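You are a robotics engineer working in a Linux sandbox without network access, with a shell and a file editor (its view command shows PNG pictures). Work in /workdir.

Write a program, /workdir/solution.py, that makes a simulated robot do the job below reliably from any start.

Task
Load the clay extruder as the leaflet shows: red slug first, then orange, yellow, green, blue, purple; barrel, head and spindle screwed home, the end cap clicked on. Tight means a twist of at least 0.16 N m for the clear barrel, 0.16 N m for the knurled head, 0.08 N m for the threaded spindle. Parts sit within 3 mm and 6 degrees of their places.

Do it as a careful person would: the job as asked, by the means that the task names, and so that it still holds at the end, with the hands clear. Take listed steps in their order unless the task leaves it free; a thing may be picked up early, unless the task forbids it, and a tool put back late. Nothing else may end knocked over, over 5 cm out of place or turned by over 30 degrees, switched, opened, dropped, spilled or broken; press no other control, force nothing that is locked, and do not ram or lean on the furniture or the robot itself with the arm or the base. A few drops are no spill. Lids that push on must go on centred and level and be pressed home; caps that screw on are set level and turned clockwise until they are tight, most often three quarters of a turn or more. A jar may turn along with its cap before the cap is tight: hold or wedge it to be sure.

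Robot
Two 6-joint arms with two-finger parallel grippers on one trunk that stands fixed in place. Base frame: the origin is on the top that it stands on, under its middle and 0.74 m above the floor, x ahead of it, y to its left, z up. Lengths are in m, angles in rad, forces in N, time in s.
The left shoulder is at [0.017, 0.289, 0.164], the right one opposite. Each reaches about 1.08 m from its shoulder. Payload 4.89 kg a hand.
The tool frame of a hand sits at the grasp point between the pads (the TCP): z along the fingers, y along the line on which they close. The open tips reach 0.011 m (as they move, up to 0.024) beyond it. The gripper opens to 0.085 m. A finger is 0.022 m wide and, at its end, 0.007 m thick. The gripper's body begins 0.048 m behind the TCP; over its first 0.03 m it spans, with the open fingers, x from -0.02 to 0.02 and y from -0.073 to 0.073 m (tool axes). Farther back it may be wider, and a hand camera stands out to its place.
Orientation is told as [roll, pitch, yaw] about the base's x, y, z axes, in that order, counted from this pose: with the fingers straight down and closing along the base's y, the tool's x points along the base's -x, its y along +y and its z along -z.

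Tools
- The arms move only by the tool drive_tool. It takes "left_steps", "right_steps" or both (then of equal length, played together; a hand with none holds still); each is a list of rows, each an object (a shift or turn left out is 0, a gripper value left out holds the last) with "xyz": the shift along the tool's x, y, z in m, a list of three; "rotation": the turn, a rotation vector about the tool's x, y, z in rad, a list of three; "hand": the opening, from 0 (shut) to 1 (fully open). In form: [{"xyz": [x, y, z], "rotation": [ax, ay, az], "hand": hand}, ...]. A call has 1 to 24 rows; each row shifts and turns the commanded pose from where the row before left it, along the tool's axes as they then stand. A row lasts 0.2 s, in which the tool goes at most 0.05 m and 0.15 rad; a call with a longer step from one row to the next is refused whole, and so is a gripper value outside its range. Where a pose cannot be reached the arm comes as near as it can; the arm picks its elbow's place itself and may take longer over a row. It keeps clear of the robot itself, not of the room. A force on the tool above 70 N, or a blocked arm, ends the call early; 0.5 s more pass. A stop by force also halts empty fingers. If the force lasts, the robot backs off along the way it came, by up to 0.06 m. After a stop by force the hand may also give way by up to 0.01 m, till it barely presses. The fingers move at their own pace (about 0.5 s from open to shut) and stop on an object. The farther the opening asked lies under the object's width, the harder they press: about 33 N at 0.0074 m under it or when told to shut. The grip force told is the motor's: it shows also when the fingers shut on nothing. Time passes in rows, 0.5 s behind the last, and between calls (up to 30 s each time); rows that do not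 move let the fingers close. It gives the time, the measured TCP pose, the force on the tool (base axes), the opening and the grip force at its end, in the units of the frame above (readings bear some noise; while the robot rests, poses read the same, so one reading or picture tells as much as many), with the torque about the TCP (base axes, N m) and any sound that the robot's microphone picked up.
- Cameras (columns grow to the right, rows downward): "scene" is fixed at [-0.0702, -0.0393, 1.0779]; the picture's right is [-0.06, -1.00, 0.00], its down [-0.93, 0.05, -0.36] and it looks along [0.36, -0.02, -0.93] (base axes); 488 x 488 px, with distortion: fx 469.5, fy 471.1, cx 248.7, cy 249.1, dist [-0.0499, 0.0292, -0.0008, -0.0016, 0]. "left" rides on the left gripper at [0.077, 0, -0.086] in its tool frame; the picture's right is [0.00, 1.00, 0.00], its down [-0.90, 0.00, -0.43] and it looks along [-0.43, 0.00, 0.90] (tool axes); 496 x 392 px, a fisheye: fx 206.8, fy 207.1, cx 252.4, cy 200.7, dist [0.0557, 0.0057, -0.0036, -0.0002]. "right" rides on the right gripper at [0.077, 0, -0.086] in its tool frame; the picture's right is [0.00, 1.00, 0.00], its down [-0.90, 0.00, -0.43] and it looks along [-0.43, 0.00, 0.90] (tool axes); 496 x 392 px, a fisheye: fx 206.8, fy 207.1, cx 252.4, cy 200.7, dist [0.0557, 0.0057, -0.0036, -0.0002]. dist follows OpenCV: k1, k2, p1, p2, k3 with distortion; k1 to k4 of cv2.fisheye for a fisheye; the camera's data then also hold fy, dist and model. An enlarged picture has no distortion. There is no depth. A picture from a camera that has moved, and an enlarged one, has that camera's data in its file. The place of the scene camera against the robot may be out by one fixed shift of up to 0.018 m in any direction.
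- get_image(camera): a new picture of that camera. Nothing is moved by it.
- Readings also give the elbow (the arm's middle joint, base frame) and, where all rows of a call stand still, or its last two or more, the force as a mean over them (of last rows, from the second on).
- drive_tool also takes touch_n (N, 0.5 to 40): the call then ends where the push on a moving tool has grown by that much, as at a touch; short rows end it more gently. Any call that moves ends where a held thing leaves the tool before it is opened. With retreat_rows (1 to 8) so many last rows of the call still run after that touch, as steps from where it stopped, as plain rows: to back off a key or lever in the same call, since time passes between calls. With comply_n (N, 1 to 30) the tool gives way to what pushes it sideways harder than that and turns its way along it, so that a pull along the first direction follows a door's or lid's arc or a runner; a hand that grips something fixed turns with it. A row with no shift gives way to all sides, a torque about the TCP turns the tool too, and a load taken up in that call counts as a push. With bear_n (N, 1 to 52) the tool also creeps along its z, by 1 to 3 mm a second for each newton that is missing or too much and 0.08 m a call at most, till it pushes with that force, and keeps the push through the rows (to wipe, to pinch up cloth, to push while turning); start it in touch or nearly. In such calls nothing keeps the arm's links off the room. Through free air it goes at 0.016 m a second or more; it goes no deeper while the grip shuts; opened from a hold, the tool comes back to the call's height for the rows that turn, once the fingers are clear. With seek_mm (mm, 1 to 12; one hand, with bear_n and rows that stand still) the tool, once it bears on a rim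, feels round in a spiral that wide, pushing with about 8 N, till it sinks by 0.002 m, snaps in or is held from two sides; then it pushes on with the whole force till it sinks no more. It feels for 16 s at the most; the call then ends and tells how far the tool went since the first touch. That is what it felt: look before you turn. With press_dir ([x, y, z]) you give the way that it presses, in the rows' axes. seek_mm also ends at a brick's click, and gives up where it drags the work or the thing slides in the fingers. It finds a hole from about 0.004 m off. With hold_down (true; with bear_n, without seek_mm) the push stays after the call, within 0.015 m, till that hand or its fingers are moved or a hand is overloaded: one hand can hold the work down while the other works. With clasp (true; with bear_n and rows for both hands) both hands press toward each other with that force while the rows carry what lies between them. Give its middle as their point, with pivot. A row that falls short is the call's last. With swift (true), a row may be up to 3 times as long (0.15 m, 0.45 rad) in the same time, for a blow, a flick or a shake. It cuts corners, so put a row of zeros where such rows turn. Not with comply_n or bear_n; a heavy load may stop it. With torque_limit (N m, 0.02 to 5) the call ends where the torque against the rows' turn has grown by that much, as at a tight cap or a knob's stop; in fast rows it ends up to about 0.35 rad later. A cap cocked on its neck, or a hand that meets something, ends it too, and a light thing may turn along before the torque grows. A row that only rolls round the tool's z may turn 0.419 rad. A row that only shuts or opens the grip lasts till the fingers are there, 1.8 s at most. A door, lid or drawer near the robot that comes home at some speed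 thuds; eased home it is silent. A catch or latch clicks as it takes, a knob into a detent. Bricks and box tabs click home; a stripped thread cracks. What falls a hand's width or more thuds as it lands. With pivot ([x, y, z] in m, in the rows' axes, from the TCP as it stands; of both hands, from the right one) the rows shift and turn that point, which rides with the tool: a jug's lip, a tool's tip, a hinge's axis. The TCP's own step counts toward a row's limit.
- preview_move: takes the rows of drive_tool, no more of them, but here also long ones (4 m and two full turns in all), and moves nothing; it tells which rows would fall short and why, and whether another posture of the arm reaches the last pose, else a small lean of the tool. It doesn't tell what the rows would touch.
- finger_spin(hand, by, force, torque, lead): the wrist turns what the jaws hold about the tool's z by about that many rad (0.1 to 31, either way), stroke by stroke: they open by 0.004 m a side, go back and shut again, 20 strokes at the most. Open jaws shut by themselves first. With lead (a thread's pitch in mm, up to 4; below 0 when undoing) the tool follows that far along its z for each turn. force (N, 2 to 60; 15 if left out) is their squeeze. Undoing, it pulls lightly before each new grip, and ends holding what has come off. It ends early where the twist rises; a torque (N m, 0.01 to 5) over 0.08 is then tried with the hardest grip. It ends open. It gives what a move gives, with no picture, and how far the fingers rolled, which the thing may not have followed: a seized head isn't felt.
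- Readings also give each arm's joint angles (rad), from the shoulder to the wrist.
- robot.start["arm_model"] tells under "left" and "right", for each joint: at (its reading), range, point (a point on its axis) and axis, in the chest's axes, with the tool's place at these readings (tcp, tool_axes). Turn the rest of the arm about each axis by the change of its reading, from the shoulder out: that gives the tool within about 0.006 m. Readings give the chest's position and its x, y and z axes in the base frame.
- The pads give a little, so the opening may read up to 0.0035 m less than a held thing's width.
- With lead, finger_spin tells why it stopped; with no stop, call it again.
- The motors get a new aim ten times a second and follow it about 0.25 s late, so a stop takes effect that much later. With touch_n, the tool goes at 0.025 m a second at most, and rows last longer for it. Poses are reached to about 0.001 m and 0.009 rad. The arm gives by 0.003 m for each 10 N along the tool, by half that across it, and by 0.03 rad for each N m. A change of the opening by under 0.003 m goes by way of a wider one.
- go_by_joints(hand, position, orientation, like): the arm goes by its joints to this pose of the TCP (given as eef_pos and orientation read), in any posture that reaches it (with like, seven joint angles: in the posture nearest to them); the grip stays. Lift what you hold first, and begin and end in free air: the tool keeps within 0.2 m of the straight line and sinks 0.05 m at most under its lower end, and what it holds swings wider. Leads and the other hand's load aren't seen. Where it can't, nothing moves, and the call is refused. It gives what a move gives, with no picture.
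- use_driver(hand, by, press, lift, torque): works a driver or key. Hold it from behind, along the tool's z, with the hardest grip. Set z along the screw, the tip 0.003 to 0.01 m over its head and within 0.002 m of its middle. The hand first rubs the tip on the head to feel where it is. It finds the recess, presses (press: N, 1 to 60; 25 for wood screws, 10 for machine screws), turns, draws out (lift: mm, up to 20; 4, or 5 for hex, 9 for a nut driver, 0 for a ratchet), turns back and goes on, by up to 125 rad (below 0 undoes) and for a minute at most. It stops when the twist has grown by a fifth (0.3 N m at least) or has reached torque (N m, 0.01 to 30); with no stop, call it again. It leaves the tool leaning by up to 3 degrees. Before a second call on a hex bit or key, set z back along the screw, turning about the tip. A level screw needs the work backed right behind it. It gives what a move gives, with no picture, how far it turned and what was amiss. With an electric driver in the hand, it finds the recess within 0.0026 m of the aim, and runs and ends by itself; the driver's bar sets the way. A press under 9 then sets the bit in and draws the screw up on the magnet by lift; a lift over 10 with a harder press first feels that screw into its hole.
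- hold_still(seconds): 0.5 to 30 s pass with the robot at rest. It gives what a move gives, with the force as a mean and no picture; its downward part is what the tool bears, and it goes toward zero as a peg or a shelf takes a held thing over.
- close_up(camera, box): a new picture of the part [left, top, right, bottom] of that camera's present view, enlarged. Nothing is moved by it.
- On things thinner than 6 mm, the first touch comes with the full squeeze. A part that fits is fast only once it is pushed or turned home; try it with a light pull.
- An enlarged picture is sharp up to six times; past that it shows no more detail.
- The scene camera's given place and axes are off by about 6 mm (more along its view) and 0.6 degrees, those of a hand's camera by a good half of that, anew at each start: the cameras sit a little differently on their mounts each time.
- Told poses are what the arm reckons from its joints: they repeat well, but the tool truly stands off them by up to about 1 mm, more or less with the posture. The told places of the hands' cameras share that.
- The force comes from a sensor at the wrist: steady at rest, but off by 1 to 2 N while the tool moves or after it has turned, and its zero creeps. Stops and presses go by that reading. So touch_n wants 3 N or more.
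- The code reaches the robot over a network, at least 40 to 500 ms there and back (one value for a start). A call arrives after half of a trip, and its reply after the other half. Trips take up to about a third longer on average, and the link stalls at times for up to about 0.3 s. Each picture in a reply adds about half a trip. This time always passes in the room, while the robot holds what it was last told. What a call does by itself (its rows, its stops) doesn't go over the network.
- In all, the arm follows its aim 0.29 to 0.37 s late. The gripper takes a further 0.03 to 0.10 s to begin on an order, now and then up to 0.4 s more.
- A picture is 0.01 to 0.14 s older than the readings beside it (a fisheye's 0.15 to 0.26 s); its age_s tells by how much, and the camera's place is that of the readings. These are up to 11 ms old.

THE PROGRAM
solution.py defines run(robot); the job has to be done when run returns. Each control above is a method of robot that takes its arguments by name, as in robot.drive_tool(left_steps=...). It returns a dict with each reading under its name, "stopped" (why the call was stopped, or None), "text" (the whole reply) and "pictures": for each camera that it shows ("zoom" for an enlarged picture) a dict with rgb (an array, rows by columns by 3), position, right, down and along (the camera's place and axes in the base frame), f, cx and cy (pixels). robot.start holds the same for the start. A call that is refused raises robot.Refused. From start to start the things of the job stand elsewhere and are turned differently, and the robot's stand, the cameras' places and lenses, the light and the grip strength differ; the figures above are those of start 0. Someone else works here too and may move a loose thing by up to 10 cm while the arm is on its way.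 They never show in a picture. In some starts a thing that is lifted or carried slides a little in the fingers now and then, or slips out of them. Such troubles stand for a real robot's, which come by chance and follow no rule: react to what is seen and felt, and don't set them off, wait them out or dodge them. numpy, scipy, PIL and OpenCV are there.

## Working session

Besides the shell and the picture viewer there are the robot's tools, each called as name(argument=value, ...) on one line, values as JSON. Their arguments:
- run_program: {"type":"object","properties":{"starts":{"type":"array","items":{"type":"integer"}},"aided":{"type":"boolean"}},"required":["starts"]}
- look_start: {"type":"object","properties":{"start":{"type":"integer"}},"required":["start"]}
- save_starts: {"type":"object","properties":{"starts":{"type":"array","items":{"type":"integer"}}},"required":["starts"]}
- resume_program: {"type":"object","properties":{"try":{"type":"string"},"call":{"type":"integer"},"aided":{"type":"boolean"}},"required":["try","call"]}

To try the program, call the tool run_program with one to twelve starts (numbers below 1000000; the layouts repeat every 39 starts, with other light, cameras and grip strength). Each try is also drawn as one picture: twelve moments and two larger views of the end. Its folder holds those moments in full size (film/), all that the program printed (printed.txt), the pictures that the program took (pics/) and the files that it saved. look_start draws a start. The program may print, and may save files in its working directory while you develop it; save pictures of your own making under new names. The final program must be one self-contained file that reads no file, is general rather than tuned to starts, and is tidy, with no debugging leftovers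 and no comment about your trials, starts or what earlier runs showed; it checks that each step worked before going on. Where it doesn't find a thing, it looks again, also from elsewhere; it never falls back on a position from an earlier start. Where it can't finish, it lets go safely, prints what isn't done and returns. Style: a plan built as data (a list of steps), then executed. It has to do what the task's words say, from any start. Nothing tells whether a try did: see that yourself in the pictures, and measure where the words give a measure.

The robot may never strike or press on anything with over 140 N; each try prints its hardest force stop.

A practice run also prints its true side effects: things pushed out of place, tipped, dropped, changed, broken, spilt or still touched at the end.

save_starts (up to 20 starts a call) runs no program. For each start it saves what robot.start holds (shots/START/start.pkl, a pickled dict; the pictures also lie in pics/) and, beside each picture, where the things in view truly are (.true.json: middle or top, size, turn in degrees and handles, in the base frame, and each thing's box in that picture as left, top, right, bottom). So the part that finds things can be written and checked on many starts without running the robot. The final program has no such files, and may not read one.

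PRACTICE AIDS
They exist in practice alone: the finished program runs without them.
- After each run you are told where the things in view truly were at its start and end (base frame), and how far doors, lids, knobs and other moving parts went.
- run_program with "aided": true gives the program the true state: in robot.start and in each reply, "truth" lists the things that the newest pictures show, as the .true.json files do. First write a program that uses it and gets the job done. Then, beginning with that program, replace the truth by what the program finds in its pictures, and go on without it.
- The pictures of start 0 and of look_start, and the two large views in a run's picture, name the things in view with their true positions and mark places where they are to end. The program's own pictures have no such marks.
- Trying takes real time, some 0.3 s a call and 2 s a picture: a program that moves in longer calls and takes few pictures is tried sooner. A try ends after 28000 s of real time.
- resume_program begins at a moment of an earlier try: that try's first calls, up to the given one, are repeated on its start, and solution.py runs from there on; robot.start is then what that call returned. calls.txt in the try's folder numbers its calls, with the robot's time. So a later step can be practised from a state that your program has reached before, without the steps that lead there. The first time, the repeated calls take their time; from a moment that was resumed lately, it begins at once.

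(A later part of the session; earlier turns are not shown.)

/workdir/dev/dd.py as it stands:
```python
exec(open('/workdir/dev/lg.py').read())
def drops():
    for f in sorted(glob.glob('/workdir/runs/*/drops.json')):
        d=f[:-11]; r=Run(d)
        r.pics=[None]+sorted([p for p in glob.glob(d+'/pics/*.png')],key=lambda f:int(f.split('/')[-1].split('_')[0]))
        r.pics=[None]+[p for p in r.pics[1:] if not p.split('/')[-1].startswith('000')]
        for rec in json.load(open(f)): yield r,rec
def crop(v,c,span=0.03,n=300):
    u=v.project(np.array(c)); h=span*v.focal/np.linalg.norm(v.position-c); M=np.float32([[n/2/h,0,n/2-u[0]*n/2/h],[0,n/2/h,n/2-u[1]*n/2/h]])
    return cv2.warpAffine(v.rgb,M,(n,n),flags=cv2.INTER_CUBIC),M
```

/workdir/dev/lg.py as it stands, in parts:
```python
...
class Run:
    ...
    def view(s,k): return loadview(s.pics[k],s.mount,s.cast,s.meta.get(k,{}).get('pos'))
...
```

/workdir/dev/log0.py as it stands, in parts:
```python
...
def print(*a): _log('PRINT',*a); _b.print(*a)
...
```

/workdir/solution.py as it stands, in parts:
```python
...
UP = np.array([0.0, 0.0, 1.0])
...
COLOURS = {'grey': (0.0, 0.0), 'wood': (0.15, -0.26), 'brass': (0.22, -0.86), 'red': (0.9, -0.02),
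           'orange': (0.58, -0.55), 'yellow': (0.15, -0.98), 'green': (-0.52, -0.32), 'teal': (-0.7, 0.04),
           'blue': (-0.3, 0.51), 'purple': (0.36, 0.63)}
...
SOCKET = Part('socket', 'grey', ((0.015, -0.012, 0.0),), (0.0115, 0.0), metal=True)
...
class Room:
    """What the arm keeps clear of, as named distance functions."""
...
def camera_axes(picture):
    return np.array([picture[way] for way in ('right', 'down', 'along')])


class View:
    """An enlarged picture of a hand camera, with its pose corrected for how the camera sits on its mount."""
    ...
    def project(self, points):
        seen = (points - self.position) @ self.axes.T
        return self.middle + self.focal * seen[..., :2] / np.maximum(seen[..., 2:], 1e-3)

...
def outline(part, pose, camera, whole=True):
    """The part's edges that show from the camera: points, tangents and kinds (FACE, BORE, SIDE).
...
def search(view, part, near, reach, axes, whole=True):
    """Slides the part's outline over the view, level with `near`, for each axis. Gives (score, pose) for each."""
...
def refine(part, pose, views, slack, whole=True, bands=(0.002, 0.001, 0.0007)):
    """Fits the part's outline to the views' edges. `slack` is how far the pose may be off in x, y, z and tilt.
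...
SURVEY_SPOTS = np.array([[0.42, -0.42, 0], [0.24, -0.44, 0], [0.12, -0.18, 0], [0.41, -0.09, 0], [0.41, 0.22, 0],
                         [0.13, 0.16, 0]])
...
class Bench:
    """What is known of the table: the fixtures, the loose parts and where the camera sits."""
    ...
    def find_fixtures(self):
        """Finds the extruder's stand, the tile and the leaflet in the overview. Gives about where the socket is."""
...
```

```bash
cd /workdir && cat src/k6.py; ls runs/057_start412 runs/057_start412/pics | head -30; cat runs/057_start412/printed.txt; cat runs/057_start424/printed.txt; cat runs/057_start411/printed.txt
```

```text
ATTEMPTS = 8


class Step(NamedTuple):
    """One step of the plan. `rests` is the height of the part's face when it is let go or turned, `home` after."""
    action: str
    part: Part = None
    rests: float = 0.0
    home: float = 0.0
    pitch: float = 0.0
    torque: float = 0.0

    def __str__(self):
        return self.action.replace('_', ' ') + (f' the {self.part.name}' if self.part else '')


LEAFLET = [Step('seat', DIE, 0.07, 0.07),
           Step('seat', RING, 0.07, 0.07),
           Step('screw_on', BARREL, 0.169, 0.163, pitch=0.002, torque=0.25),
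           *[Step('load', part, 0.169, 0.082 + 0.012 * index) for index, part in enumerate(SLUGS)],
           Step('load', PISTON, 0.168, 0.157),
           Step('tamp', PISTON, 0.157, 0.157),
           Step('screw_on', HEAD, 0.181, 0.175, pitch=0.002, torque=0.25),
           Step('screw_on', SPINDLE, 0.253, 0.244, pitch=0.003, torque=0.14),
           Step('seat', WHEEL, 0.256, 0.256),
           Step('click_on', CAP, 0.272, 0.271)]


def summit(steps):
    """How high the stack on the stand is once these steps are done."""
    return max([SOCKET_TOP] + [step.home + step.part.top for step in steps])


def make_plan():
    """Look round, make room for the growing stack, then follow the leaflet."""
    plan = [Step('park'), Step('explore'), Step('find', BARREL), Step('find', SPINDLE)]
    plan += [Step('make_room_for', step.part, home=summit(LEAFLET[:index])) for index, step in enumerate(LEAFLET)
             if index > 2 and step.part is not SPINDLE and step.action != 'tamp']
    return plan + LEAFLET


class Fitter:
    """Carries out the steps of the plan, each action by the method of its name, and checks each."""

    def __init__(self, robot):
        self.arm = Arm(robot, 'right', Room())
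        self.idle = Arm(robot, 'left', self.arm.room)
        self.eye = Eye(self.arm)
        self.bench = Bench(self.arm, self.eye)
        self.finder = Finder(self.bench)
        self.hand = Hand(self.bench, self.finder)
        self.done = []

    def attempt(self, step):
        """Carries out a step, starting it afresh after trouble or a fit that breaks down. Tells whether it got done."""
        for _ in range(ATTEMPTS):
            try:
                getattr(self, step.action)(step)
                self.done += [step] if step in LEAFLET else []
                return True
            except (Trouble, ValueError) as trouble:
                print(f'{step}: {trouble}')
                if not self.recover():
                    break
        return False

    def recover(self):
        for _ in range(3):
            with suppress(Trouble):
                self.hand.empty()
                return True
        with suppress(Trouble):
            self.hand.abandon()
        return self.hand.part is None

    def park(self, _):
        """Raises both hands and folds the left arm away behind its own base."""
        idle = self.idle
        for arm in (self.arm, idle):
            arm.shift(np.r_[arm.aim[0][:2], 0.42], stride=0.04)
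        folded = np.array([idle.joints[0], -0.55, 1.85, 1.3, np.pi / 2, 0.0])
        for q in (folded, np.r_[-2.7, folded[1:]], np.array([-2.7, -0.05, 1.5, 1.45, np.pi / 2, 0.0])):
            if not idle.follow(np.linspace(idle.joints, q, 60)):
                raise Trouble('the left arm stopped on its way')
        root, fore, _ = idle.chain.spheres(idle.joints, idle.shape())
        balls = np.vstack([root[0, [1, 2, 3, 4, 6, 8, 10, 12, 14, 16, 19, 20, 22]], fore[0, [2, 4]]])
        self.bench.solids['idle arm'] = lambda points: ball_distance(points, balls) - 0.028

    def explore(self, _):
        self.bench.explore()
        self.finder.take_stock()

    def find(self, step):
        self.finder.locate(step.part)
        self.finder.take_stock()

    def make_room_for(self, step):
        """Moves a part aside if the stack, once it is this high, would hem it in."""
        if step.part in self.bench.poses:
            with self.bench.foreseeing(step.home):
                best = next(self.hand.grasps(step.part, self.bench.poses[step.part]), None)
            if not (best and best.square):
                self.hand.pick(step.part)
                self.hand.set_down()

    def on_axis(self, height):
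        return np.r_[self.bench.socket[:2], height]

    @property
    def stack(self):
        return ['stand'] + [step.part.name for step in self.done]

    def hover(self, step, point, lean):
        """Takes this point of the tool to a little above the stack, with room to go down from there."""
        arm = self.arm
        axes = tool_axes(YAWS, np.full(len(YAWS), lean))
        lowest, places = (self.on_axis(height) - axes @ point
                          for height in (step.home, summit(self.done) + step.part.height + 0.025))
        spare = np.minimum(arm.clearance(arm.chain.inverse(places, axes)),
                           arm.clearance(arm.chain.inverse(lowest, axes), hand_spheres(step.part.gape), self.stack))
        goals = [(places[i], axes[i]) for _, i in arm.ranked(places, axes, 0.0, spare)]
        arm.travel(*goals[arm.choose(goals, 'reach the stand')])
        arm.shift(arm.aim[0] - 0.018 * UP, stride=0.006, touch_n=6)
        arm.settle(0.0005)

    def bring(self, step):
        """Fetches the part and lowers it onto the stack until it bears where it should."""
        self.hand.fetch(step.part)
        self.hover(step, self.hand.held.face, self.hand.lean)
        if not -0.007 < self.hand.lower(self.on_axis(step.rests), True) < BEARS:
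            raise Trouble('it does not bear where it should')

    def leave(self, step):
        self.hand.release(Pose(self.on_axis(step.home), UP), (step.part.grip + 0.035) * UP)
        self.arm.settle(0.002)

    def shows(self, step, least):
        """Whether the part shows in its place: looks from two sides, and from two more if that leaves a doubt."""
        target, views = self.on_axis(step.home), []
        depth = max(summit(self.done) - step.home, 0)
        lowest, highest = -0.012 if step.part in SLUGS else -0.003, 0.008 if step.action == 'load' else 0.003
        for _ in range(2):
            with suppress(Trouble):
                for distance, slant in ((0.14 + depth, 0.0), (0.14, 0.65)):
                    self.eye.aim(target, distance, slant, ignore=self.stack + [step.part.name], shun=views)
                    views.append(self.eye.shoot(target, 0.04))
                quality, pose = match(step.part, views[-2:], target, [UP], 0.006, [0.003, 0.003, 0.004, 0.1], False)
                off = pose.face - target
                if quality > least and np.hypot(*off[:2]) < 0.003 and lowest < off[2] < highest:
                    return True
        return False

    def inspect(self, step):
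        if not self.shows(step, 0.4):
            raise Trouble('it does not show in its place')

    def seat(self, step):
        """Puts on a part that stays by its own weight, unless it has fallen into its place on the way."""
        last = self.bench.poses.get(step.part)
        if last and last.face[2] > SOCKET_TOP and self.shows(step, 0.4 if step.part in SLUGS else FITS):
            self.bench.note(step.part, Pose(self.on_axis(step.home), UP))
        else:
            self.bring(step)
            self.leave(step)
            self.inspect(step)

    load = seat

    def tamp(self, step):
        """Presses on the piston with the corner of one finger, which lays flat any slug that has wedged."""
        arm, gape, lean = self.arm, step.part.gape, 0.55
        corner = np.array([-0.011, gape / 2 + 0.004, tip_reach(gape)])
        point = corner + 0.0045 * np.array([np.cos(lean), 0.0, np.sin(lean)])
        arm.grip(gape)
        self.hover(step, point, lean)
        arm.shift(self.on_axis(step.home - 0.004) - arm.aim[1] @ point, stride=0.002, touch_n=8)
        height = (arm.pose[0] + arm.pose[1] @ corner)[2]
        arm.shift(arm.aim[0] + 0.04 * UP, stride=0.012)
        if height > step.home + BEARS:
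            raise Trouble('it stands too high')

    def screw_on(self, step):
        """Turns the part until it is tight, which it has to be no sooner than at the end of its thread."""
        self.bring(step)
        thread, turned, tight = 2 * np.pi * (step.rests - step.home) / step.pitch, 0.0, False
        while not tight and turned < 2 * thread:
            rolled, tight = self.arm.spin(1.3 * thread, step.pitch, step.torque)
            turned += max(rolled, 1.0)
        if not tight or turned < 0.75 * thread:
            self.arm.spin(-min(turned, thread) - 3, -step.pitch, step.torque * 2)
            self.hand.hold(step.part, Pose(self.on_axis(step.rests), UP))
            raise Trouble('it jammed on its thread' if tight else 'it does not get tight')
        self.leave(step)

    def click_on(self, step):
        """Presses the part on until it is heard to snap."""
        self.arm.sounds = ''
        self.bring(step)
        for force in (10, 14):
            if 'snap' not in self.arm.sounds:
                self.arm.shift(self.arm.aim[0] - 0.007 * UP, stride=0.002, touch_n=force)
        if 'snap' not in self.arm.sounds:
            raise Trouble('it did not click')
        self.leave(step)
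        self.inspect(step)


def run(robot):
    plan, fitter = make_plan(), Fitter(robot)
    for step in plan:
        if not fitter.attempt(step) and step.action != 'make_room_for':
            print('Not done:', ', '.join(str(each) for each in LEAFLET if each not in fitter.done))
            return
    print('The extruder is loaded.')
runs/057_start412:
calls.txt
film
film.png
pics
printed.txt
solution.py

runs/057_start412/pics:
000_left.json
000_left.png
000_right.json
000_right.png
000_scene.json
000_scene.png
001_right.json
001_right.png
013_zoom.json
013_zoom.png
017_zoom.json
017_zoom.png
020_zoom.json
020_zoom.png
024_zoom.json
024_zoom.png
028_zoom.json
028_zoom.png
031_zoom.json
031_zoom.png
035_zoom.json
explore: the socket was not found
The extruder is loaded.
make room for the green slug: no way to grip the green slug
make room for the green slug: no way to grip the green slug
make room for the green slug: no way to grip the green slug
make room for the green slug: no way to grip the green slug
make room for the green slug: no way to grip the green slug
make room for the green slug: no way to grip the green slug
make room for the green slug: no way to grip the green slug
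make room for the green slug: no way to grip the green slug
The extruder is loaded.
screw on the barrel: it does not bear where it should
screw on the barrel: the barrel is no longer where it was
screw on the barrel: the barrel is no longer where it was
screw on the head: it slipped out of the fingers
The extruder is loaded.
```

```bash
cd /workdir && cat dev/exv.py; ls dev; sed -n 1,110p runs/057_start412/calls.txt | cut -c1-130; cat runs/057_start412/pics/035_zoom.json
```

```text
# python3 dev/exv.py OUT [part-substring...] : re-measures logged examines offline
exec(open('/workdir/dev/dd.py').read())
import pickle, multiprocessing as mp
cv2.setNumThreads(1)
def cases():
    for d in sorted(sum([glob.glob(f'/workdir/runs/{p}_*') for p in ('028','031','032','033','039','04?','05?')],[])):
        if not glob.glob(d+'/meta.txt') or not any('prepared' in l and '{}' not in l for l in open(d+'/log.txt')): continue
        for l in open(d+'/log.txt'):
            m=re.search(r'examine (.*?) pic (\d+) q ([\d.]+)',l); t=re.search(r'tilt (\d+)/',l)
            if m: yield d,m[1],int(m[2])-(d>'/workdir/runs/039' and m[1] in ('head','end cap') and float(m[3])>=0.47 and bool(t) and 26<int(t[1])<154)
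_R={}
def getrun(d):
    if d not in _R:
        r=_R[d]=Run(d); r.pics=[None]+[p for p in sorted(glob.glob(d+'/pics/*.png'),key=lambda f:int(f.split('/')[-1].split('_')[0])) if not p.split('/')[-1].startswith('000')]
    return _R[d]
def setup(c):
    d,name,k=c; r=getrun(d); p=BY[name]; V=[r.view(k-1),r.view(k)]
    aim=meeting_point(V,np.array([v.position+0.17*v.rays(np.array(v.rgb.shape[1::-1])/2) for v in V]))
    t=r.meta[k]['truth'].get(tname(p)); true=t is not None and np.hypot(*(aim-t['centre'])[:2])<(0.02 if not p.slender else 0.03)
    near=np.r_[aim[:2],p.height+(t['foot_top_z'][0] if true and t['tilt']<3 else 0)]
    return r,p,V,near,t,true
def one(c):
    r,p,V,near,t,true=setup(c)
    t0=time.time(); q,pose=measure(p,V,near,bool(true and 3<t['tilt']<80))
    if not true: return c,q,None,np.degrees(pose.tilt),None,time.time()-t0
    mid=pose.face+pose.axis*(p.top+0.001*(p is PISTON and p.top==0)-p.height)/2
    return c,q,1000*(mid-t['centre']),np.degrees(pose.tilt),t['tilt'],time.time()-t0
def report(R):
    fold=lambda a:min(a,180-a)
    for name in sorted({c[1].split()[-1] for c,*_ in R}):
        S=[x for x in R if x[0][1].endswith(name)]; U=[x for x in S if x[2] is not None and x[4]<3]; O=[x for x in S if x[2] is not None and x[4]>=3]; F=[x for x in S if x[2] is None]
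        if U: print('%-8s up n%3d'%(name,len(U)),'q',np.sort([x[1] for x in U])[:4].round(2),'med %.2f'%np.median([x[1] for x in U]),'xy %.1f z %.1f..%.1f tilt %.0f'%(max(np.hypot(*x[2][:2]) for x in U),min(x[2][2] for x in U),max(x[2][2] for x in U),max(x[3] for x in U)),'| false n',len(F),np.sort([x[1] for x in F])[::-1][:4].round(2),'t %.1f'%np.mean([x[5] for x in S]))
        if O: print('     other:',' '.join('[%s:%d %d/%d q%.2f e%.1f]'%(x[0][0][-2:],x[0][2],x[3],x[4],x[1],np.linalg.norm(x[2])) for x in O))
if __name__=='__main__' and sys.argv[0].endswith('exv.py'):
    C=[c for c in cases() if not sys.argv[1:] or any(a in c[1] for a in sys.argv[1:])]
    C=[c for i,c in enumerate(C) if 'slug' not in c[1] or i%4==0 or (getrun(c[0]).meta[c[2]]['truth'].get(tname(BY[c[1]])) or {'tilt':9})['tilt']>3]
    with mp.Pool(2) as P: R=P.map(one,C,8)
    pickle.dump(R,open('/workdir/tmp/exv.pkl','wb')); report(R)
again.py
base0.py
cfg.py
cfg2.py
dd.py
drops.py
e1.py
e10.py
e11.py
e12.py
e13.py
e2.py
e3.py
e4.py
e5.py
e6.py
e7.py
e8.py
e9.py
edge.py
ev.py
exq.py
exv.py
fp.py
fuzz.py
lg.py
log.py
log0.py
mech.py
mock.py
off.py
ov.py
plan_test.py
prev.py
probe.py
recov.py
resume.py
ring.py
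s1.py
s2.py
s31.py
slip.py
spy.py
stat.py
state.py
sub.py
tools.py
zerr.py
1 0.1 s get_image
2 1.5 s drive_tool
3 2.6 s drive_tool
4 5.5 s drive_tool
5 11.1 s drive_tool
6 13.0 s drive_tool
7 15.3 s drive_tool
8 17.2 s drive_tool
9 18.5 s hold_still
10 18.7 s close_up
11 21.1 s drive_tool
12 22.4 s hold_still
13 22.6 s close_up
14 25.6 s drive_tool
15 26.9 s hold_still
16 27.2 s close_up
17 29.4 s drive_tool
18 30.6 s hold_still
19 30.8 s close_up
20 33.8 s drive_tool
21 35.0 s hold_still
22 35.3 s close_up
23 37.3 s drive_tool
24 38.6 s hold_still
25 38.8 s close_up
26 44.5 s drive_tool
27 45.7 s hold_still
28 46.0 s close_up
29 48.5 s drive_tool
30 49.8 s hold_still
31 50.0 s close_up
32 54.0 s drive_tool
33 55.3 s hold_still
34 55.5 s close_up
35 57.6 s drive_tool
36 58.9 s hold_still
37 59.1 s close_up
38 65.1 s drive_tool
39 66.5 s drive_tool
40 67.7 s hold_still
41 68.0 s close_up
42 70.3 s drive_tool
43 71.5 s hold_still
44 71.8 s close_up
45 73.0 s drive_tool
46 74.7 s drive_tool
47 79.7 s drive_tool
48 80.9 s hold_still
49 81.1 s close_up
50 84.4 s drive_tool
51 85.7 s hold_still
52 85.9 s close_up
53 88.4 s drive_tool
54 91.5 s drive_tool
55 93.5 s drive_tool
56 94.8 s hold_still
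57 95.1 s close_up
58 97.9 s drive_tool
59 99.2 s hold_still
60 99.4 s close_up
61 102.4 s drive_tool
62 103.6 s hold_still
63 103.8 s close_up
64 106.6 s drive_tool
65 107.8 s hold_still
66 108.0 s close_up
67 114.4 s drive_tool
68 115.7 s hold_still
69 115.9 s close_up
70 118.3 s drive_tool
71 119.5 s hold_still
72 119.8 s close_up
73 124.0 s drive_tool
74 125.2 s hold_still
75 125.4 s close_up
76 127.7 s drive_tool
77 128.9 s hold_still
78 129.2 s close_up
79 135.2 s drive_tool
80 136.6 s drive_tool
81 137.8 s hold_still
82 138.1 s close_up
83 140.4 s drive_tool
84 141.6 s hold_still
85 141.8 s close_up
86 166.8 s drive_tool
87 168.1 s hold_still
88 168.3 s close_up
89 170.5 s drive_tool
90 171.8 s hold_still
91 172.0 s close_up
92 178.6 s drive_tool
93 179.9 s hold_still
94 180.1 s close_up
95 182.2 s drive_tool
96 183.4 s hold_still
97 183.6 s close_up
98 185.6 s drive_tool
99 186.8 s hold_still
100 187.1 s close_up
101 189.7 s drive_tool
102 190.9 s hold_still
103 191.2 s close_up
104 193.2 s drive_tool
105 194.4 s hold_still
106 194.6 s close_up
107 201.8 s drive_tool
108 203.0 s hold_still
109 203.2 s close_up
110 205.3 s drive_tool
{"position": [0.3134, -0.2012, 0.3387], "right": [-0.0014, 1.0, -0.0037], "down": [0.9015, 0.0029, 0.4327], "along": [0.4327, -0.0028, -0.9015], "f": 1407.9, "cx": 243.3, "cy": 940.4, "age_s": 0.187}
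```

```bash
cd /workdir && cat src/k0.py src/k1.py
```

```text
"""Loads the clay extruder with the right arm, guided by the camera on its hand and by touch.

The parts are all round, so each is found by fitting its outline to pictures from two sides. Every move through
the room is checked against a model of the arm and of what has been seen. `make_plan` lists the steps, `Fitter`
carries them out and checks them, and a step that goes wrong is started afresh.
"""
import re
from contextlib import contextmanager, suppress
from itertools import cycle, islice
from typing import NamedTuple

import cv2
import numpy as np
from scipy.optimize import least_squares
from scipy.spatial.transform import Rotation

UP = np.array([0.0, 0.0, 1.0])
FINGERS_DOWN = np.diag([-1.0, 1.0, -1.0])
MAX_OPENING = 0.085
CAMERA_IN_TOOL = np.array([0.077, 0.0, -0.086])
YAWS = np.radians(np.arange(-180, 180, 15))


def unit(v):
    return v / np.linalg.norm(v, axis=-1, keepdims=True)


def turn(vector):
    return Rotation.from_rotvec(vector).as_matrix()


def tool_axes(yaw, lean=0.0):
    """Fingers down, leant toward the camera's side by `lean`, then turned about the vertical by `yaw`."""
    return turn(np.multiply.outer(yaw, UP)) @ FINGERS_DOWN @ turn(np.multiply.outer(lean, [0.0, 1.0, 0.0]))


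def grid(*values):
    return [axis.ravel() for axis in np.meshgrid(*values)]


def tip_reach(opening):
    return float(np.interp(opening, [0.0, 0.022, 0.038, 0.055, 0.085], [0.024, 0.024, 0.0228, 0.0202, 0.011]))


def hand_spheres(opening):
    """Spheres (x, y, z, radius; tool frame) that cover the gripper and its camera."""
    side, tip = opening / 2, tip_reach(opening)
    finger = [(x, side + 0.004, tip - 0.004, 0.004) for x in (-0.0075, 0.0, 0.0075)]
    finger += [(x, side + 0.006, tip - 0.013, 0.006) for x in (-0.006, 0.006)]
    finger += [(x, side + 0.008, tip - 0.026, 0.008) for x in (-0.005, 0.005)]
    finger += [(0.0, side + 0.014, tip - 0.041, 0.014), (0.0, side + 0.018, tip - 0.056, 0.018),
               (0.0, 0.046, -0.062, 0.021), (0.0, 0.048, -0.085, 0.022)]
    body = [(0.0, 0.0, -0.072, 0.026), (0.0, 0.0, -0.105, 0.041), (0.0, 0.0, -0.13, 0.042),
            (-0.028, 0.0, -0.094, 0.033), (0.05, 0.0, -0.115, 0.026), (0.08, 0.0, -0.097, 0.028)]
    return np.array(finger + [(x, -y, z, r) for x, y, z, r in finger] + body)


class Chain:
    """Closed-form kinematics of one arm. The left arm is the mirror image of the right one."""

    UPPER, FORE, SHOULDER, ELBOW, OFFSET, WRIST, TOOL = 0.425, 0.392, 0.138, 0.007, 0.134, 0.1, 0.242

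    def __init__(self, hand, start):
        model = start['arm_model'][hand]
        self.mirror = np.array([1.0, 1.0 if hand == 'right' else -1.0, 1.0])
        self.base = np.add(model['point'][0], start['chest position'])
        self.limits = np.delete(np.array(model['range']), 2, 0)

    def frames(self, q):
        q = np.atleast_2d(q)
        sin, cos = (lambda a: np.sin(a)[:, None]), (lambda a: np.cos(a)[:, None])
        ahead = cos(q[:, 0]) * [1, 0, 0] + sin(q[:, 0]) * [0, 1, 0]
        across = np.cross(UP, ahead)
        fore, pitch = q[:, 1] + q[:, 2], q[:, 1] + q[:, 2] - q[:, 3]
        elbow = self.ELBOW * across + self.UPPER * (sin(q[:, 1]) * ahead + cos(q[:, 1]) * UP)
        wrist1 = elbow + self.FORE * (sin(fore) * ahead + cos(fore) * UP)
        wrist2 = wrist1 + (self.OFFSET - self.ELBOW) * across
        link = cos(pitch) * ahead - sin(pitch) * UP
        wrist3 = wrist2 + self.WRIST * link
        z = cos(q[:, 4]) * across - sin(q[:, 4]) * np.cross(link, across)
        x = -cos(q[:, 5]) * link - sin(q[:, 5]) * np.cross(z, link)
        axes = np.stack([x, np.cross(z, x), z], -1) * np.outer(self.mirror, self.mirror)
        points = np.stack([elbow, wrist1, wrist2, wrist3, wrist3 + self.TOOL * z]) * self.mirror + self.base
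        return points, across * self.mirror, axes

    def forward(self, q):
        points, _, axes = self.frames(q)
        return points[-1], axes

    def inverse(self, p, axes):
        """Joint angles with the elbow up; NaN where the pose is out of reach."""
        axes = np.reshape(axes, (-1, 3, 3)) * np.outer(self.mirror, self.mirror)
        x, z = axes[..., 0], axes[..., 2]
        dot = lambda a, b: (a * b).sum(-1)
        wrist3 = (np.atleast_2d(p) - self.base) * self.mirror - self.TOOL * z
        with np.errstate(invalid='ignore', divide='ignore'):
            q0 = np.arctan2(wrist3[:, 1], wrist3[:, 0]) - np.arcsin(self.OFFSET / np.hypot(*wrist3[:, :2].T))
            q0 = (q0 + np.pi) % (2 * np.pi) - np.pi
            ahead = np.stack([np.cos(q0), np.sin(q0), 0 * q0], -1)
            across = np.cross(UP, ahead)
            q4 = np.arccos(dot(z, across))
            pitch = np.arctan2(-dot(z, ahead), -z[..., 2])
            link = np.cos(pitch)[:, None] * ahead - np.sin(pitch)[:, None] * UP
            wrist2 = wrist3 - self.WRIST * link
            out, up = dot(wrist2, ahead), wrist2[:, 2]
            q2 = np.arccos((out ** 2 + up ** 2 - self.UPPER ** 2 - self.FORE ** 2) / (2 * self.UPPER * self.FORE))
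            q1 = np.arctan2(out, up) - np.arctan2(self.FORE * np.sin(q2), self.UPPER + self.FORE * np.cos(q2))
            q5 = np.arctan2(-dot(x, np.cross(z, link)), -dot(x, link))
        return np.stack([q0, q1, q2, q1 + q2 - pitch, q4, q5], -1)

    def allows(self, q, spare=0.08):
        inside = ((q > self.limits[:, 0] + spare) & (q < self.limits[:, 1] - spare)).all(-1)
        return inside & (q[..., 2] > 0.35) & (np.sin(q[..., 4]) > 0.35)

    def spheres(self, q, tool):
        """The links as spheres: those up to the elbow, the forearm's, and those from the wrist on."""
        (elbow, wrist1, wrist2, wrist3, tcp), across, axes = self.frames(q)
        base = np.broadcast_to(self.base, elbow.shape)
        z, shoulder = axes[..., 2], self.SHOULDER * across

        def row(a, b, count, radius):
            centres = a[:, None] + (b - a)[:, None] * np.linspace(0, 1, count)[:, None]
            return np.concatenate([centres, np.full(centres.shape[:2] + (1,), radius)], -1)

        root = [row(base - 0.15 * UP, base - 0.12 * UP, 2, 0.075), row(base - 0.06 * UP, base + 0.03 * UP, 3, 0.062),
                row(base + 0.4 * shoulder, base + 1.15 * shoulder, 4, 0.063),
                row(base + shoulder, elbow + shoulder, 10, 0.054), row(elbow, elbow + 1.1 * shoulder, 4, 0.062)]
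        held = np.einsum('nij,kj->nki', axes, tool[:, :3]) + tcp[:, None]
        end = [row(wrist1 - 0.02 * across, wrist2, 5, 0.044), row(wrist2 + 0.2 * (wrist2 - wrist3), wrist3, 4, 0.044),
               row(wrist3 - 0.025 * z, wrist3 + 0.085 * z, 4, 0.044),
               np.concatenate([held, np.broadcast_to(tool[:, 3:], held.shape[:2] + (1,))], -1)]
        return np.concatenate(root, 1), row(elbow, wrist1 + 0.02 * (wrist1 - elbow), 11, 0.06), np.concatenate(end, 1)


def gap_between(a, b):
    """Smallest gap between two sets of spheres, pose by pose."""
    distance = np.linalg.norm(a[..., :, None, :3] - b[..., None, :, :3], axis=-1)
    return (distance - a[..., :, None, 3] - b[..., None, :, 3]).min((-1, -2))


def box_distance(points, centre, half, yaw=0.0):
    outside = np.abs((points - centre) @ turn(UP * yaw)) - half
    return np.linalg.norm(np.maximum(outside, 0), axis=-1) + np.minimum(outside.max(-1), 0)


def corner_distance(out, up):
    return np.hypot(np.maximum(out, 0), np.maximum(up, 0)) + np.minimum(np.maximum(out, up), 0)


def post_distance(points, xy, radius, top):
    return corner_distance(np.linalg.norm(points[..., :2] - xy[:2], axis=-1) - radius, points[..., 2] - top)


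def ball_distance(points, balls):
    return np.min([np.linalg.norm(points - ball[:3], axis=-1) - ball[3] for ball in balls], 0)


def trunk_distance(points):
    mast = unit(np.array([-0.22, 0.0, 1.0]))
    offset = points - 0.1 * UP
    to_mast = np.linalg.norm(offset - np.maximum(offset @ mast, 0)[..., None] * mast, axis=-1) - 0.02
    return np.minimum.reduce([to_mast, post_distance(points, np.zeros(2), 0.051, 0.09),
                              box_distance(points, [-0.018, 0.0, 0.097], [0.096, 0.03, 0.013])])


class Trouble(Exception):
    """A step did not go as it should; it may be worth another attempt."""


class Room:
    """What the arm keeps clear of, as named distance functions."""

    def __init__(self):
        self.solids = {'table': lambda points: points[..., 2] + 0.0005,
                       'trunk': lambda points: trunk_distance(points) - 0.004}

    def distance(self, points, ignore=()):
        return np.min([solid(points) for name, solid in self.solids.items() if name not in ignore], 0)


class Arm:
    """One arm: its commanded pose, collision-checked moves and the gripper."""

    def __init__(self, robot, hand, room):
        self.robot, self.hand, self.room = robot, hand, room
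        self.chain = Chain(hand, robot.start)
        self.reading = robot.start
        self.aim = self.pose
        self.load = np.zeros((0, 4))
        self.sounds, self.trail = '', []

    @property
    def pose(self):
        axes = Rotation.from_euler('xyz', self.reading[self.hand + '_orientation']).as_matrix() @ FINGERS_DOWN
        return np.array(self.reading[self.hand + '_eef_pos']), axes

    @property
    def opening(self):
        return self.reading[self.hand + '_opening']

    @property
    def joints(self):
        return self.chain.inverse(*self.aim)[0]

    def shape(self):
        return np.vstack([hand_spheres(self.opening), self.load])

    def clearance(self, q, tool=None, ignore=()):
        """The room to spare at each of these joint angles; negative where they will not do."""
        q = np.atleast_2d(q)
        spare = np.full(len(q), -1.0)
        allowed = self.chain.allows(q)
        if allowed.any():
            root, fore, end = self.chain.spheres(q[allowed], self.shape() if tool is None else tool)
            own = end[:, :13 + len(hand_spheres(0.0))]
            moving = np.concatenate([root[:, 5:], fore, end], 1)
            moving[:, :root.shape[1] - 5 + fore.shape[1] + 13, 3] += 0.012
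            spare[allowed] = np.minimum.reduce([
                (self.room.distance(moving[..., :3], ignore) - moving[..., 3]).min(1),
                gap_between(own, root[:, :19]) - 0.031, gap_between(end, root[:, :19]),
                gap_between(own[:, 9:], fore) - 0.01])
        return spare

    def line(self, start, goal, count=None):
        """Joint angles along the straight line between two poses."""
        swing = Rotation.from_matrix(start[1].T @ goal[1]).as_rotvec()
        count = count or int(max(np.linalg.norm(goal[0] - start[0]) / 0.012, np.linalg.norm(swing) / 0.06)) + 2
        share = np.linspace(0, 1, count)[:, None]
        q = self.chain.inverse(start[0] + share * (goal[0] - start[0]), start[1] @ turn(share * swing))
        return q if np.abs(np.diff(q, axis=0)).max() < 1.0 else q * np.nan

    def route(self, goal):
        """Legs of joint angles that lead clear of everything to this pose, or None."""
        def sweep(a, b):
            qa, qb = self.chain.inverse(*a)[0], self.chain.inverse(*b)[0]
            return np.linspace(qa, qb, int(np.nan_to_num(np.abs(qb - qa).max()) / 0.025) + 2)

        def raised(pose, height):
            return np.array([pose[0][0], pose[0][1], max(pose[0][2], height)]), pose[1]

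        def backed(pose, way):
            return pose[0] - way * pose[1][:, 2], pose[1]

        def options():
            yield [self.line(start, goal)]
            yield [sweep(start, goal)]
            lowest = min(start[0][2], goal[0][2])
            for height in lowest + np.arange(0.03, 0.4, 0.04):
                a, b = raised(start, height), raised(goal, height)
                for middle in (self.line, sweep):
                    yield [self.line(start, a), middle(a, b), self.line(b, goal)]
            for way in (0.0, 0.04, 0.09, 0.15):
                a, b = backed(start, way), backed(goal, way)
                yield [self.line(start, a), sweep(a, b), self.line(b, goal)]
                for place in ([0.3, -0.2, 0.34], [0.25, 0.0, 0.4], [0.38, -0.45, 0.34]):
                    for yaw in (0.0, 1.5, -1.5):
                        via = (np.array(place) * self.chain.mirror, tool_axes(yaw))
                        yield [self.line(start, a), sweep(a, via), sweep(via, b), self.line(b, goal)]

        start = self.aim
        ends = self.clearance(np.vstack([self.joints, self.chain.inverse(*goal)]))
        if ends[1] < -0.002:
            return None
        for legs in options():
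            legs = [leg for leg in legs if not np.abs(leg[0] - leg[-1]).max() < 1e-6] or legs[:1]
            q = np.vstack(legs)
            if np.isnan(q).any():
                continue
            places = self.chain.forward(q)[0]
            gone, left = (np.linalg.norm(places - pose[0], axis=1) for pose in (start, goal))
            needed = np.minimum(np.minimum(ends[0] + 0.04 * gone, ends[1] + 0.04 * left), 0.015) - 0.003
            if (self.clearance(q) >= needed).all():
                return legs
        return None

    def choose(self, goals, purpose):
        """The index of the first pose that a clear way leads to. A hemmed-in arm first goes back as it came."""
        for earlier in [None, *self.trail[:-4:-1]] if goals else []:
            if earlier and self.route(earlier):
                self.travel(*earlier)
            for index, goal in enumerate(goals):
                if self.route(goal):
                    return index
        raise Trouble(f'no way to {purpose}')

    def ranked(self, places, axes, cost, spare):
        """The poses that have room to spare, as (cost, index), the best first."""
        effort = np.abs(self.chain.inverse(places, axes) - self.joints) @ [0.1, 0.1, 0.1, 0.1, 0.1, 0.04]
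        cost = np.where(spare > 0, cost + np.nan_to_num(effort) - 40 * np.minimum(spare, 0.015), np.inf)
        return [(cost[i], i) for i in np.argsort(cost)[:25] if np.isfinite(cost[i])]

    def call(self, tool, **arguments):
        """Calls one of the robot's controls that gives readings."""
        try:
            self.reading = getattr(self.robot, tool)(**arguments)
        except self.robot.Refused as refusal:
            self.aim = self.pose
            raise Trouble(f'the robot refused: {refusal}') from None
        self.sounds += ' '.join(re.findall(r'heard:.*', self.reading['text']))
        if 'left the tool' in self.reading['text']:
            self.aim = self.pose
            raise Trouble('it slipped out of the fingers')
        return self.reading

    def rows(self, rows, **options):
        return self.call('drive_tool', **{self.hand + '_steps': rows}, **options)

    def drive(self, places, axes, **options):
        """Drives through these poses, one a row. Tells whether the last was reached without a stop."""
        for first in range(0, len(places), 24):
            rows, origin = [], self.aim[0]
            for place, frame in zip(places[first:first + 24], axes[first:first + 24]):
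                rows.append({'xyz': (self.aim[1].T @ (place - self.aim[0])).tolist(),
                             'rotation': Rotation.from_matrix(self.aim[1].T @ frame).as_rotvec().tolist()})
                self.aim = (place, frame)
            reply = self.rows(rows, **options)
            if reply['stopped'] and "on the row's line" in reply['text'] and np.linalg.norm(self.aim[0] - origin) > 0:
                way = unit(self.aim[0] - origin)
                self.aim = (origin + way * ((self.pose[0] - origin) @ way), self.aim[1])
                return False
            astray = Rotation.from_matrix(self.aim[1].T @ self.pose[1]).magnitude()
            if reply['stopped'] or np.linalg.norm(self.pose[0] - self.aim[0]) > 0.005 or astray > 0.04:
                self.aim = self.pose
                return False
        return True

    def shift(self, place, axes=None, stride=0.02, **options):
        """A straight, unchecked move, for short ways."""
        axes = self.aim[1] if axes is None else axes
        swing = Rotation.from_matrix(self.aim[1].T @ axes).as_rotvec()
        count = int(max(np.linalg.norm(place - self.aim[0]) / stride, np.linalg.norm(swing) / 0.1)) + 1
        share = np.linspace(0, 1, count + 1)[1:, None]
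        return self.drive(self.aim[0] + share * (place - self.aim[0]), self.aim[1] @ turn(share * swing), **options)

    def follow(self, q):
        """Drives along a leg of joint angles, easing in and out."""
        places, axes = self.chain.forward(q)
        turned = Rotation.from_matrix(np.swapaxes(axes[:-1], 1, 2) @ axes[1:]).magnitude()
        effort = np.max([np.linalg.norm(np.diff(places, axis=0), axis=1) / 0.036, turned / 0.125,
                         np.abs(np.diff(q, axis=0)).max(1) / 0.16], 0)
        effort = np.r_[0, np.cumsum(effort + 1e-9)]
        count = int(effort[-1]) + 1
        pace = np.r_[0.5, np.ones(count - 1), 0.5] if count > 1 else np.ones(1)
        marks = np.cumsum(pace) / pace.sum() * effort[-1]
        return self.drive(*self.chain.forward(np.stack([np.interp(marks, effort, angle) for angle in q.T], 1)))

    def travel(self, place, axes):
        legs = self.route((place, axes))
        if legs is None:
            raise Trouble('no clear way for the arm')
        self.trail.append(self.aim)
        for leg in legs:
            if not self.follow(leg):
                raise Trouble('the arm stopped on its way')

    def settle(self, within=0.0007):
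        """In free air: takes out what is left between the wanted and the measured pose."""
        wanted = self.aim
        for _ in range(3):
            place, axes = self.pose
            offset, swing = wanted[0] - place, Rotation.from_matrix(axes.T @ wanted[1]).as_rotvec()
            if np.linalg.norm(offset) < within and np.linalg.norm(swing) < 0.011:
                break
            share = 1.0 if np.linalg.norm(offset) > 0.002 else 0.6
            self.aim = (wanted[0] - share * offset, wanted[1] @ turn(-swing * (np.linalg.norm(swing) > 0.011)))
            self.shift(*wanted)

    def grip(self, width):
        self.rows([{'hand': float(np.clip(width / MAX_OPENING, 0, 1))}])
        return self.opening

    def seek(self, force, reach_mm):
        """Presses straight down and feels round for a hole."""
        self.rows([{}] * 3, bear_n=force, seek_mm=reach_mm, press_dir=(-UP @ self.aim[1]).tolist())
        self.aim = self.pose

    def spin(self, by, pitch, torque):
        """Turns what is held along its thread. Gives how far the fingers rolled, and whether it got that tight."""
        text = self.call('finger_spin', hand=self.hand, by=by, force=20, torque=torque, lead=1000 * pitch)['text']
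        self.aim = self.pose
        return float(re.search(r'fingers rolled: (\S+)', text)[1]), 'rose to the torque' in text
```

```bash
cd /workdir && cat > dev/cal412.py <<'EOF'
import sys, json, glob
exec(open('/workdir/solution.py').read())
d=sys.argv[1]
def load(f,cast=np.zeros(3,np.float32)):
    j=json.load(open(f[:-4]+'.json')); j['rgb']=cv2.imread(f)[...,::-1]
    return View(j,(np.array(j['position']),camera_axes(j)),np.zeros(6),cast)
Z=sorted(glob.glob(d+'/pics/*_zoom.png'),key=lambda f:int(f.split('/')[-1].split('_')[0]))
class A: 
    room=Room()
class E: mount=np.zeros(6); cast=np.zeros(3,np.float32)
for first in map(int,sys.argv[2:]):
    b=Bench(A,E)
    ov=[(load(f),s) for f,s in zip(Z[first:first+6],SURVEY_SPOTS)]
    tints = np.concatenate([view.tones[::4, ::4, 1:].reshape(-1, 2) for view, _ in ov])
    cast = np.float32([0, *(np.median(tints, 0) - COLOURS['wood'])])
    for v,_ in ov: v.tones-=cast
    b.overview=ov
    s=b.find_fixtures(); print('prior',s,np.degrees(b.stand_yaw))
    tiles=[]
    for f in Z[first+6:first+12]:
        v=load(f,cast)
        out=search(v,SOCKET,s,0.015,[UP],whole=False)
        img=cv2.imread(f)
        line=[]
        for k,(sc,p) in enumerate(out):
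            p2,fit=refine(SOCKET,p,[v],[0.002,0.002,0.004,0.001],whole=False)
            line.append('%.2f %s fit %s'%(sc,((p2.face-s)*1000).round(1),fit[0].round(2)))
            if k==0:
                for q in v.project(outline(SOCKET,p2,v.position,False)[0]): cv2.circle(img,tuple(int(x) for x in q),1,(0,0,255),-1)
        print(f[-12:],' | '.join(line))
        tiles.append(cv2.resize(img,(330,330)))
    cv2.imwrite(f'/workdir/tmp/cal_{first}.png',np.vstack([np.hstack(tiles[:3]),np.hstack(tiles[3:])]))
EOF
python3 dev/cal412.py runs/057_start412 0 12
```

```text
prior [ 0.314 -0.2    0.062] 2.0
035_zoom.png 0.60 [ 0.4  0.6 -0.6] fit [0.36 0.28  nan] | 0.02 [13.9 11.2 -1.9] fit [0.02 0.16  nan] | 0.01 [-12.3 -13.4   0. ] fit [0.17 0.14  nan]
039_zoom.png 0.51 [-3.1  1.3  1.7] fit [0.32 0.5   nan] | 0.02 [-14.5  13.7  -1. ] fit [0.05 0.14  nan] | 0.00 [11.9  8.3 -1.2] fit [0.07 0.18  nan]
043_zoom.png 0.57 [-2.1  5.5  4.6] fit [0.27 0.54  nan] | 0.02 [ 10.9 -14.3  -0.4] fit [0.08 0.13  nan] | 0.01 [12.  12.6 -0.9] fit [0.04 0.16  nan]
046_zoom.png 0.48 [-1.7  1.7 -7.1] fit [0.82 0.44  nan] | 0.04 [12.1 14.5  1.8] fit [0.11 0.11  nan] | 0.03 [ -9.1 -14.3   1.7] fit [0.2  0.13  nan]
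051_zoom.png 0.51 [-2.9  0.7  2.2] fit [0.38 0.39  nan] | 0.02 [ 13.6 -14.9   0.1] fit [0.03 0.18  nan] | 0.01 [-14.9 -13.1  -1.8] fit [0.16 0.08  nan]
055_zoom.png 0.43 [ -4.7  -2.1 -10.4] fit [0.96 0.36  nan] | 0.01 [4.8 6.4 0.6] fit [0.14 0.09  nan] | 0.00 [-41.8 -41.6  -0.4] fit [0.   0.03  nan]
prior [ 0.31  -0.2    0.062] -2.0
086_zoom.png 0.58 [ 3.8 -0.2 -4.6] fit [0.45 0.55  nan] | 0.09 [-13.1 -15.7   1. ] fit [0.15 0.14  nan] | 0.03 [-12.8  14.1  -0.2] fit [0.14 0.18  nan]
089_zoom.png 0.51 [0.9 1.1 1.4] fit [0.32 0.52  nan] | 0.07 [-13.2   8.3  -0.2] fit [0.07 0.14  nan] | 0.02 [-14.3 -14.3   0. ] fit [0.1  0.06  nan]
093_zoom.png 0.57 [1.5 5.7 4.3] fit [0.25 0.51  nan] | 0.10 [-12.4 -14.1   1.9] fit [0.14 0.17  nan] | 0.02 [ 14.  -14.6  -0.8] fit [0.06 0.11  nan]
096_zoom.png 0.50 [ 2.   1.8 -6.9] fit [0.87 0.44  nan] | 0.08 [-14.9  14.3  -1.9] fit [0.25 0.12  nan] | 0.04 [14.7 15.   2.7] fit [0.1  0.21  nan]
101_zoom.png 0.50 [-0.5 -3.7 -6.4] fit [0.66 0.49  nan] | 0.04 [ 6.8 12.7  2.7] fit [0.13 0.04  nan] | 0.04 [-10.3   9.6  -1.1] fit [0.1  0.17  nan]
104_zoom.png 0.44 [-1.3 -2.5 -5.9] fit [0.37 0.26  nan] | 0.07 [-14.6  15.   -0.3] fit [0.21 0.16  nan] | 0.02 [8.8 6.3 0.2] fit [0.16 0.1   nan]
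```

View /workdir/tmp/cal_0.png

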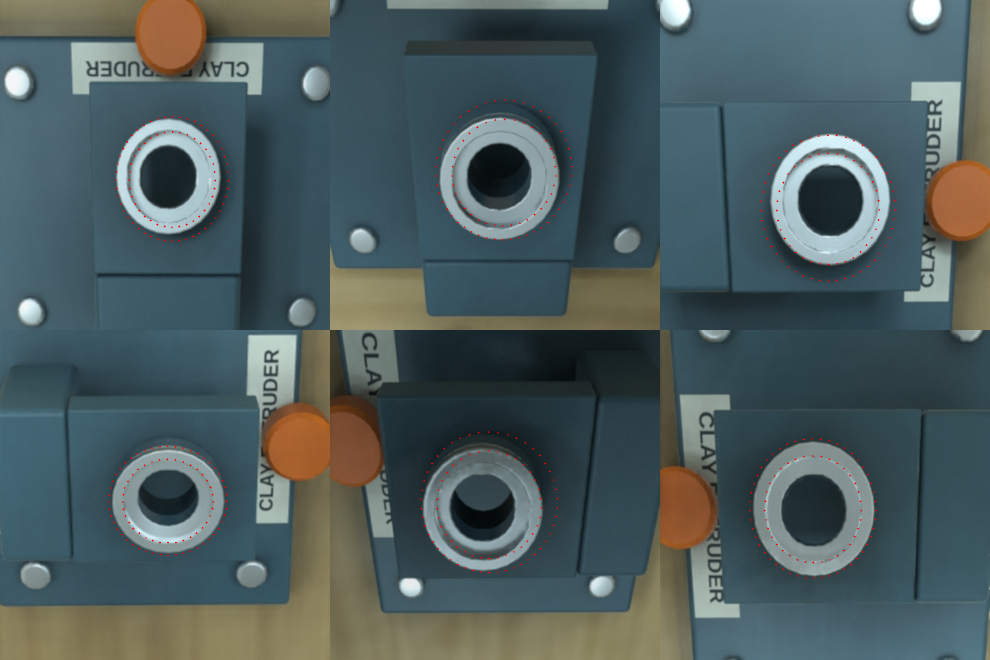

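```bash
cd /workdir && for s in 405 406 407 409 410 411; do echo == $s; python3 dev/cal412.py runs/057_start$s 0 | cut -d'|' -f1; done
```

```text
== 405
prior [ 0.262 -0.048  0.062] 1.0
034_zoom.png 0.64 [ 0.3  0.2 -2.7] fit [0.97 0.71  nan] 
037_zoom.png 0.67 [ 1.  -0.4 -1.7] fit [0.97 0.54  nan] 
041_zoom.png 0.63 [-5.2  2.4 -1.4] fit [0.97 0.77  nan] 
044_zoom.png 0.58 [-5.2  2.  -2.1] fit [0.96 0.48  nan] 
049_zoom.png 0.65 [-2.3 -6.4 -2.4] fit [0.97 0.81  nan] 
053_zoom.png 0.61 [-1.9 -5.8 -5.2] fit [0.97 0.46  nan] 
== 406
prior [ 0.308 -0.094  0.062] -2.0
034_zoom.png 0.58 [-1.3 -0.1 -3.5] fit [0.97 0.59  nan] 
037_zoom.png 0.62 [-0.6  0.2 -3. ] fit [0.97 0.66  nan] 
041_zoom.png 0.57 [-2.7 -8.8 -2.5] fit [0.98 0.49  nan] 
044_zoom.png 0.61 [-2.4 -8.2 -2.1] fit [0.97 0.45  nan] 
049_zoom.png 0.65 [ 8.  -2.1 -2.8] fit [0.97 0.72  nan] 
053_zoom.png 0.61 [ 8.1 -1.8 -5.8] fit [0.98 0.37  nan] 
== 407
prior [ 0.31  -0.102  0.062] 1.0
035_zoom.png 0.61 [ 2.7  1.7 -4.2] fit [0.5  0.52  nan] 
038_zoom.png 0.55 [ 4.   2.2 -4.4] fit [0.81 0.66  nan] 
043_zoom.png 0.58 [ 2.2  4.8 -5.2] fit [0.96 0.78  nan] 
046_zoom.png 0.53 [ 2.4  3.2 -4.5] fit [0.91 0.54  nan] 
051_zoom.png 0.53 [-0.2  0.  -4.5] fit [0.92 0.3   nan] 
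055_zoom.png 0.47 [ -0.3   1.1 -10.8] fit [0.98 0.54  nan] 
== 409
prior [ 0.308 -0.102  0.062] 1.0
034_zoom.png 0.62 [ 1.5  0.9 -2.8] fit [0.96 0.7   nan] 
037_zoom.png 0.56 [ 3.3  1.7 -5.6] fit [0.95 0.61  nan] 
041_zoom.png 0.59 [ 5.   2.5 -3.5] fit [0.97 0.73  nan] 
044_zoom.png 0.62 [ 5.7  2.3 -3.3] fit [0.96 0.48  nan] 
049_zoom.png 0.57 [ 0.6  4.  -4.6] fit [0.87 0.4   nan] 
053_zoom.png 0.57 [ 0.5  4.7 -8.2] fit [0.97 0.48  nan] 
== 410
prior [ 0.262 -0.05   0.062] -1.0
034_zoom.png 0.48 [ 0.5  1.6 -4.8] fit [0.96 0.46  nan] 
037_zoom.png 0.65 [-0.3  2.1 -0.6] fit [0.97 0.53  nan] 
041_zoom.png 0.58 [-4.   2.8 -4.2] fit [0.97 0.32  nan] 
044_zoom.png 0.59 [-3.2  3.5 -2.1] fit [0.96 0.41  nan] 
049_zoom.png 0.65 [-0.8 -1.9 -1.2] fit [0.97 0.74  nan] 
053_zoom.png 0.55 [-0.9 -1.8 -5.8] fit [0.97 0.46  nan] 
== 411
prior [ 0.256 -0.046  0.062] 1.0
034_zoom.png 0.59 [ 1.5 -0.8 -0.8] fit [0.98 0.82  nan] 
037_zoom.png 0.58 [ 2.8 -1.7 -4. ] fit [0.98 0.64  nan] 
041_zoom.png 0.59 [ 2.6 -6.8 -0.8] fit [0.98 0.86  nan] 
044_zoom.png 0.61 [ 2.8 -6.7 -2.6] fit [0.97 0.56  nan] 
049_zoom.png 0.57 [ 7.  -0.1 -2.7] fit [0.7  0.51  nan] 
053_zoom.png 0.59 [ 7.7 -0.  -5.7] fit [0.98 0.43  nan] 
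```

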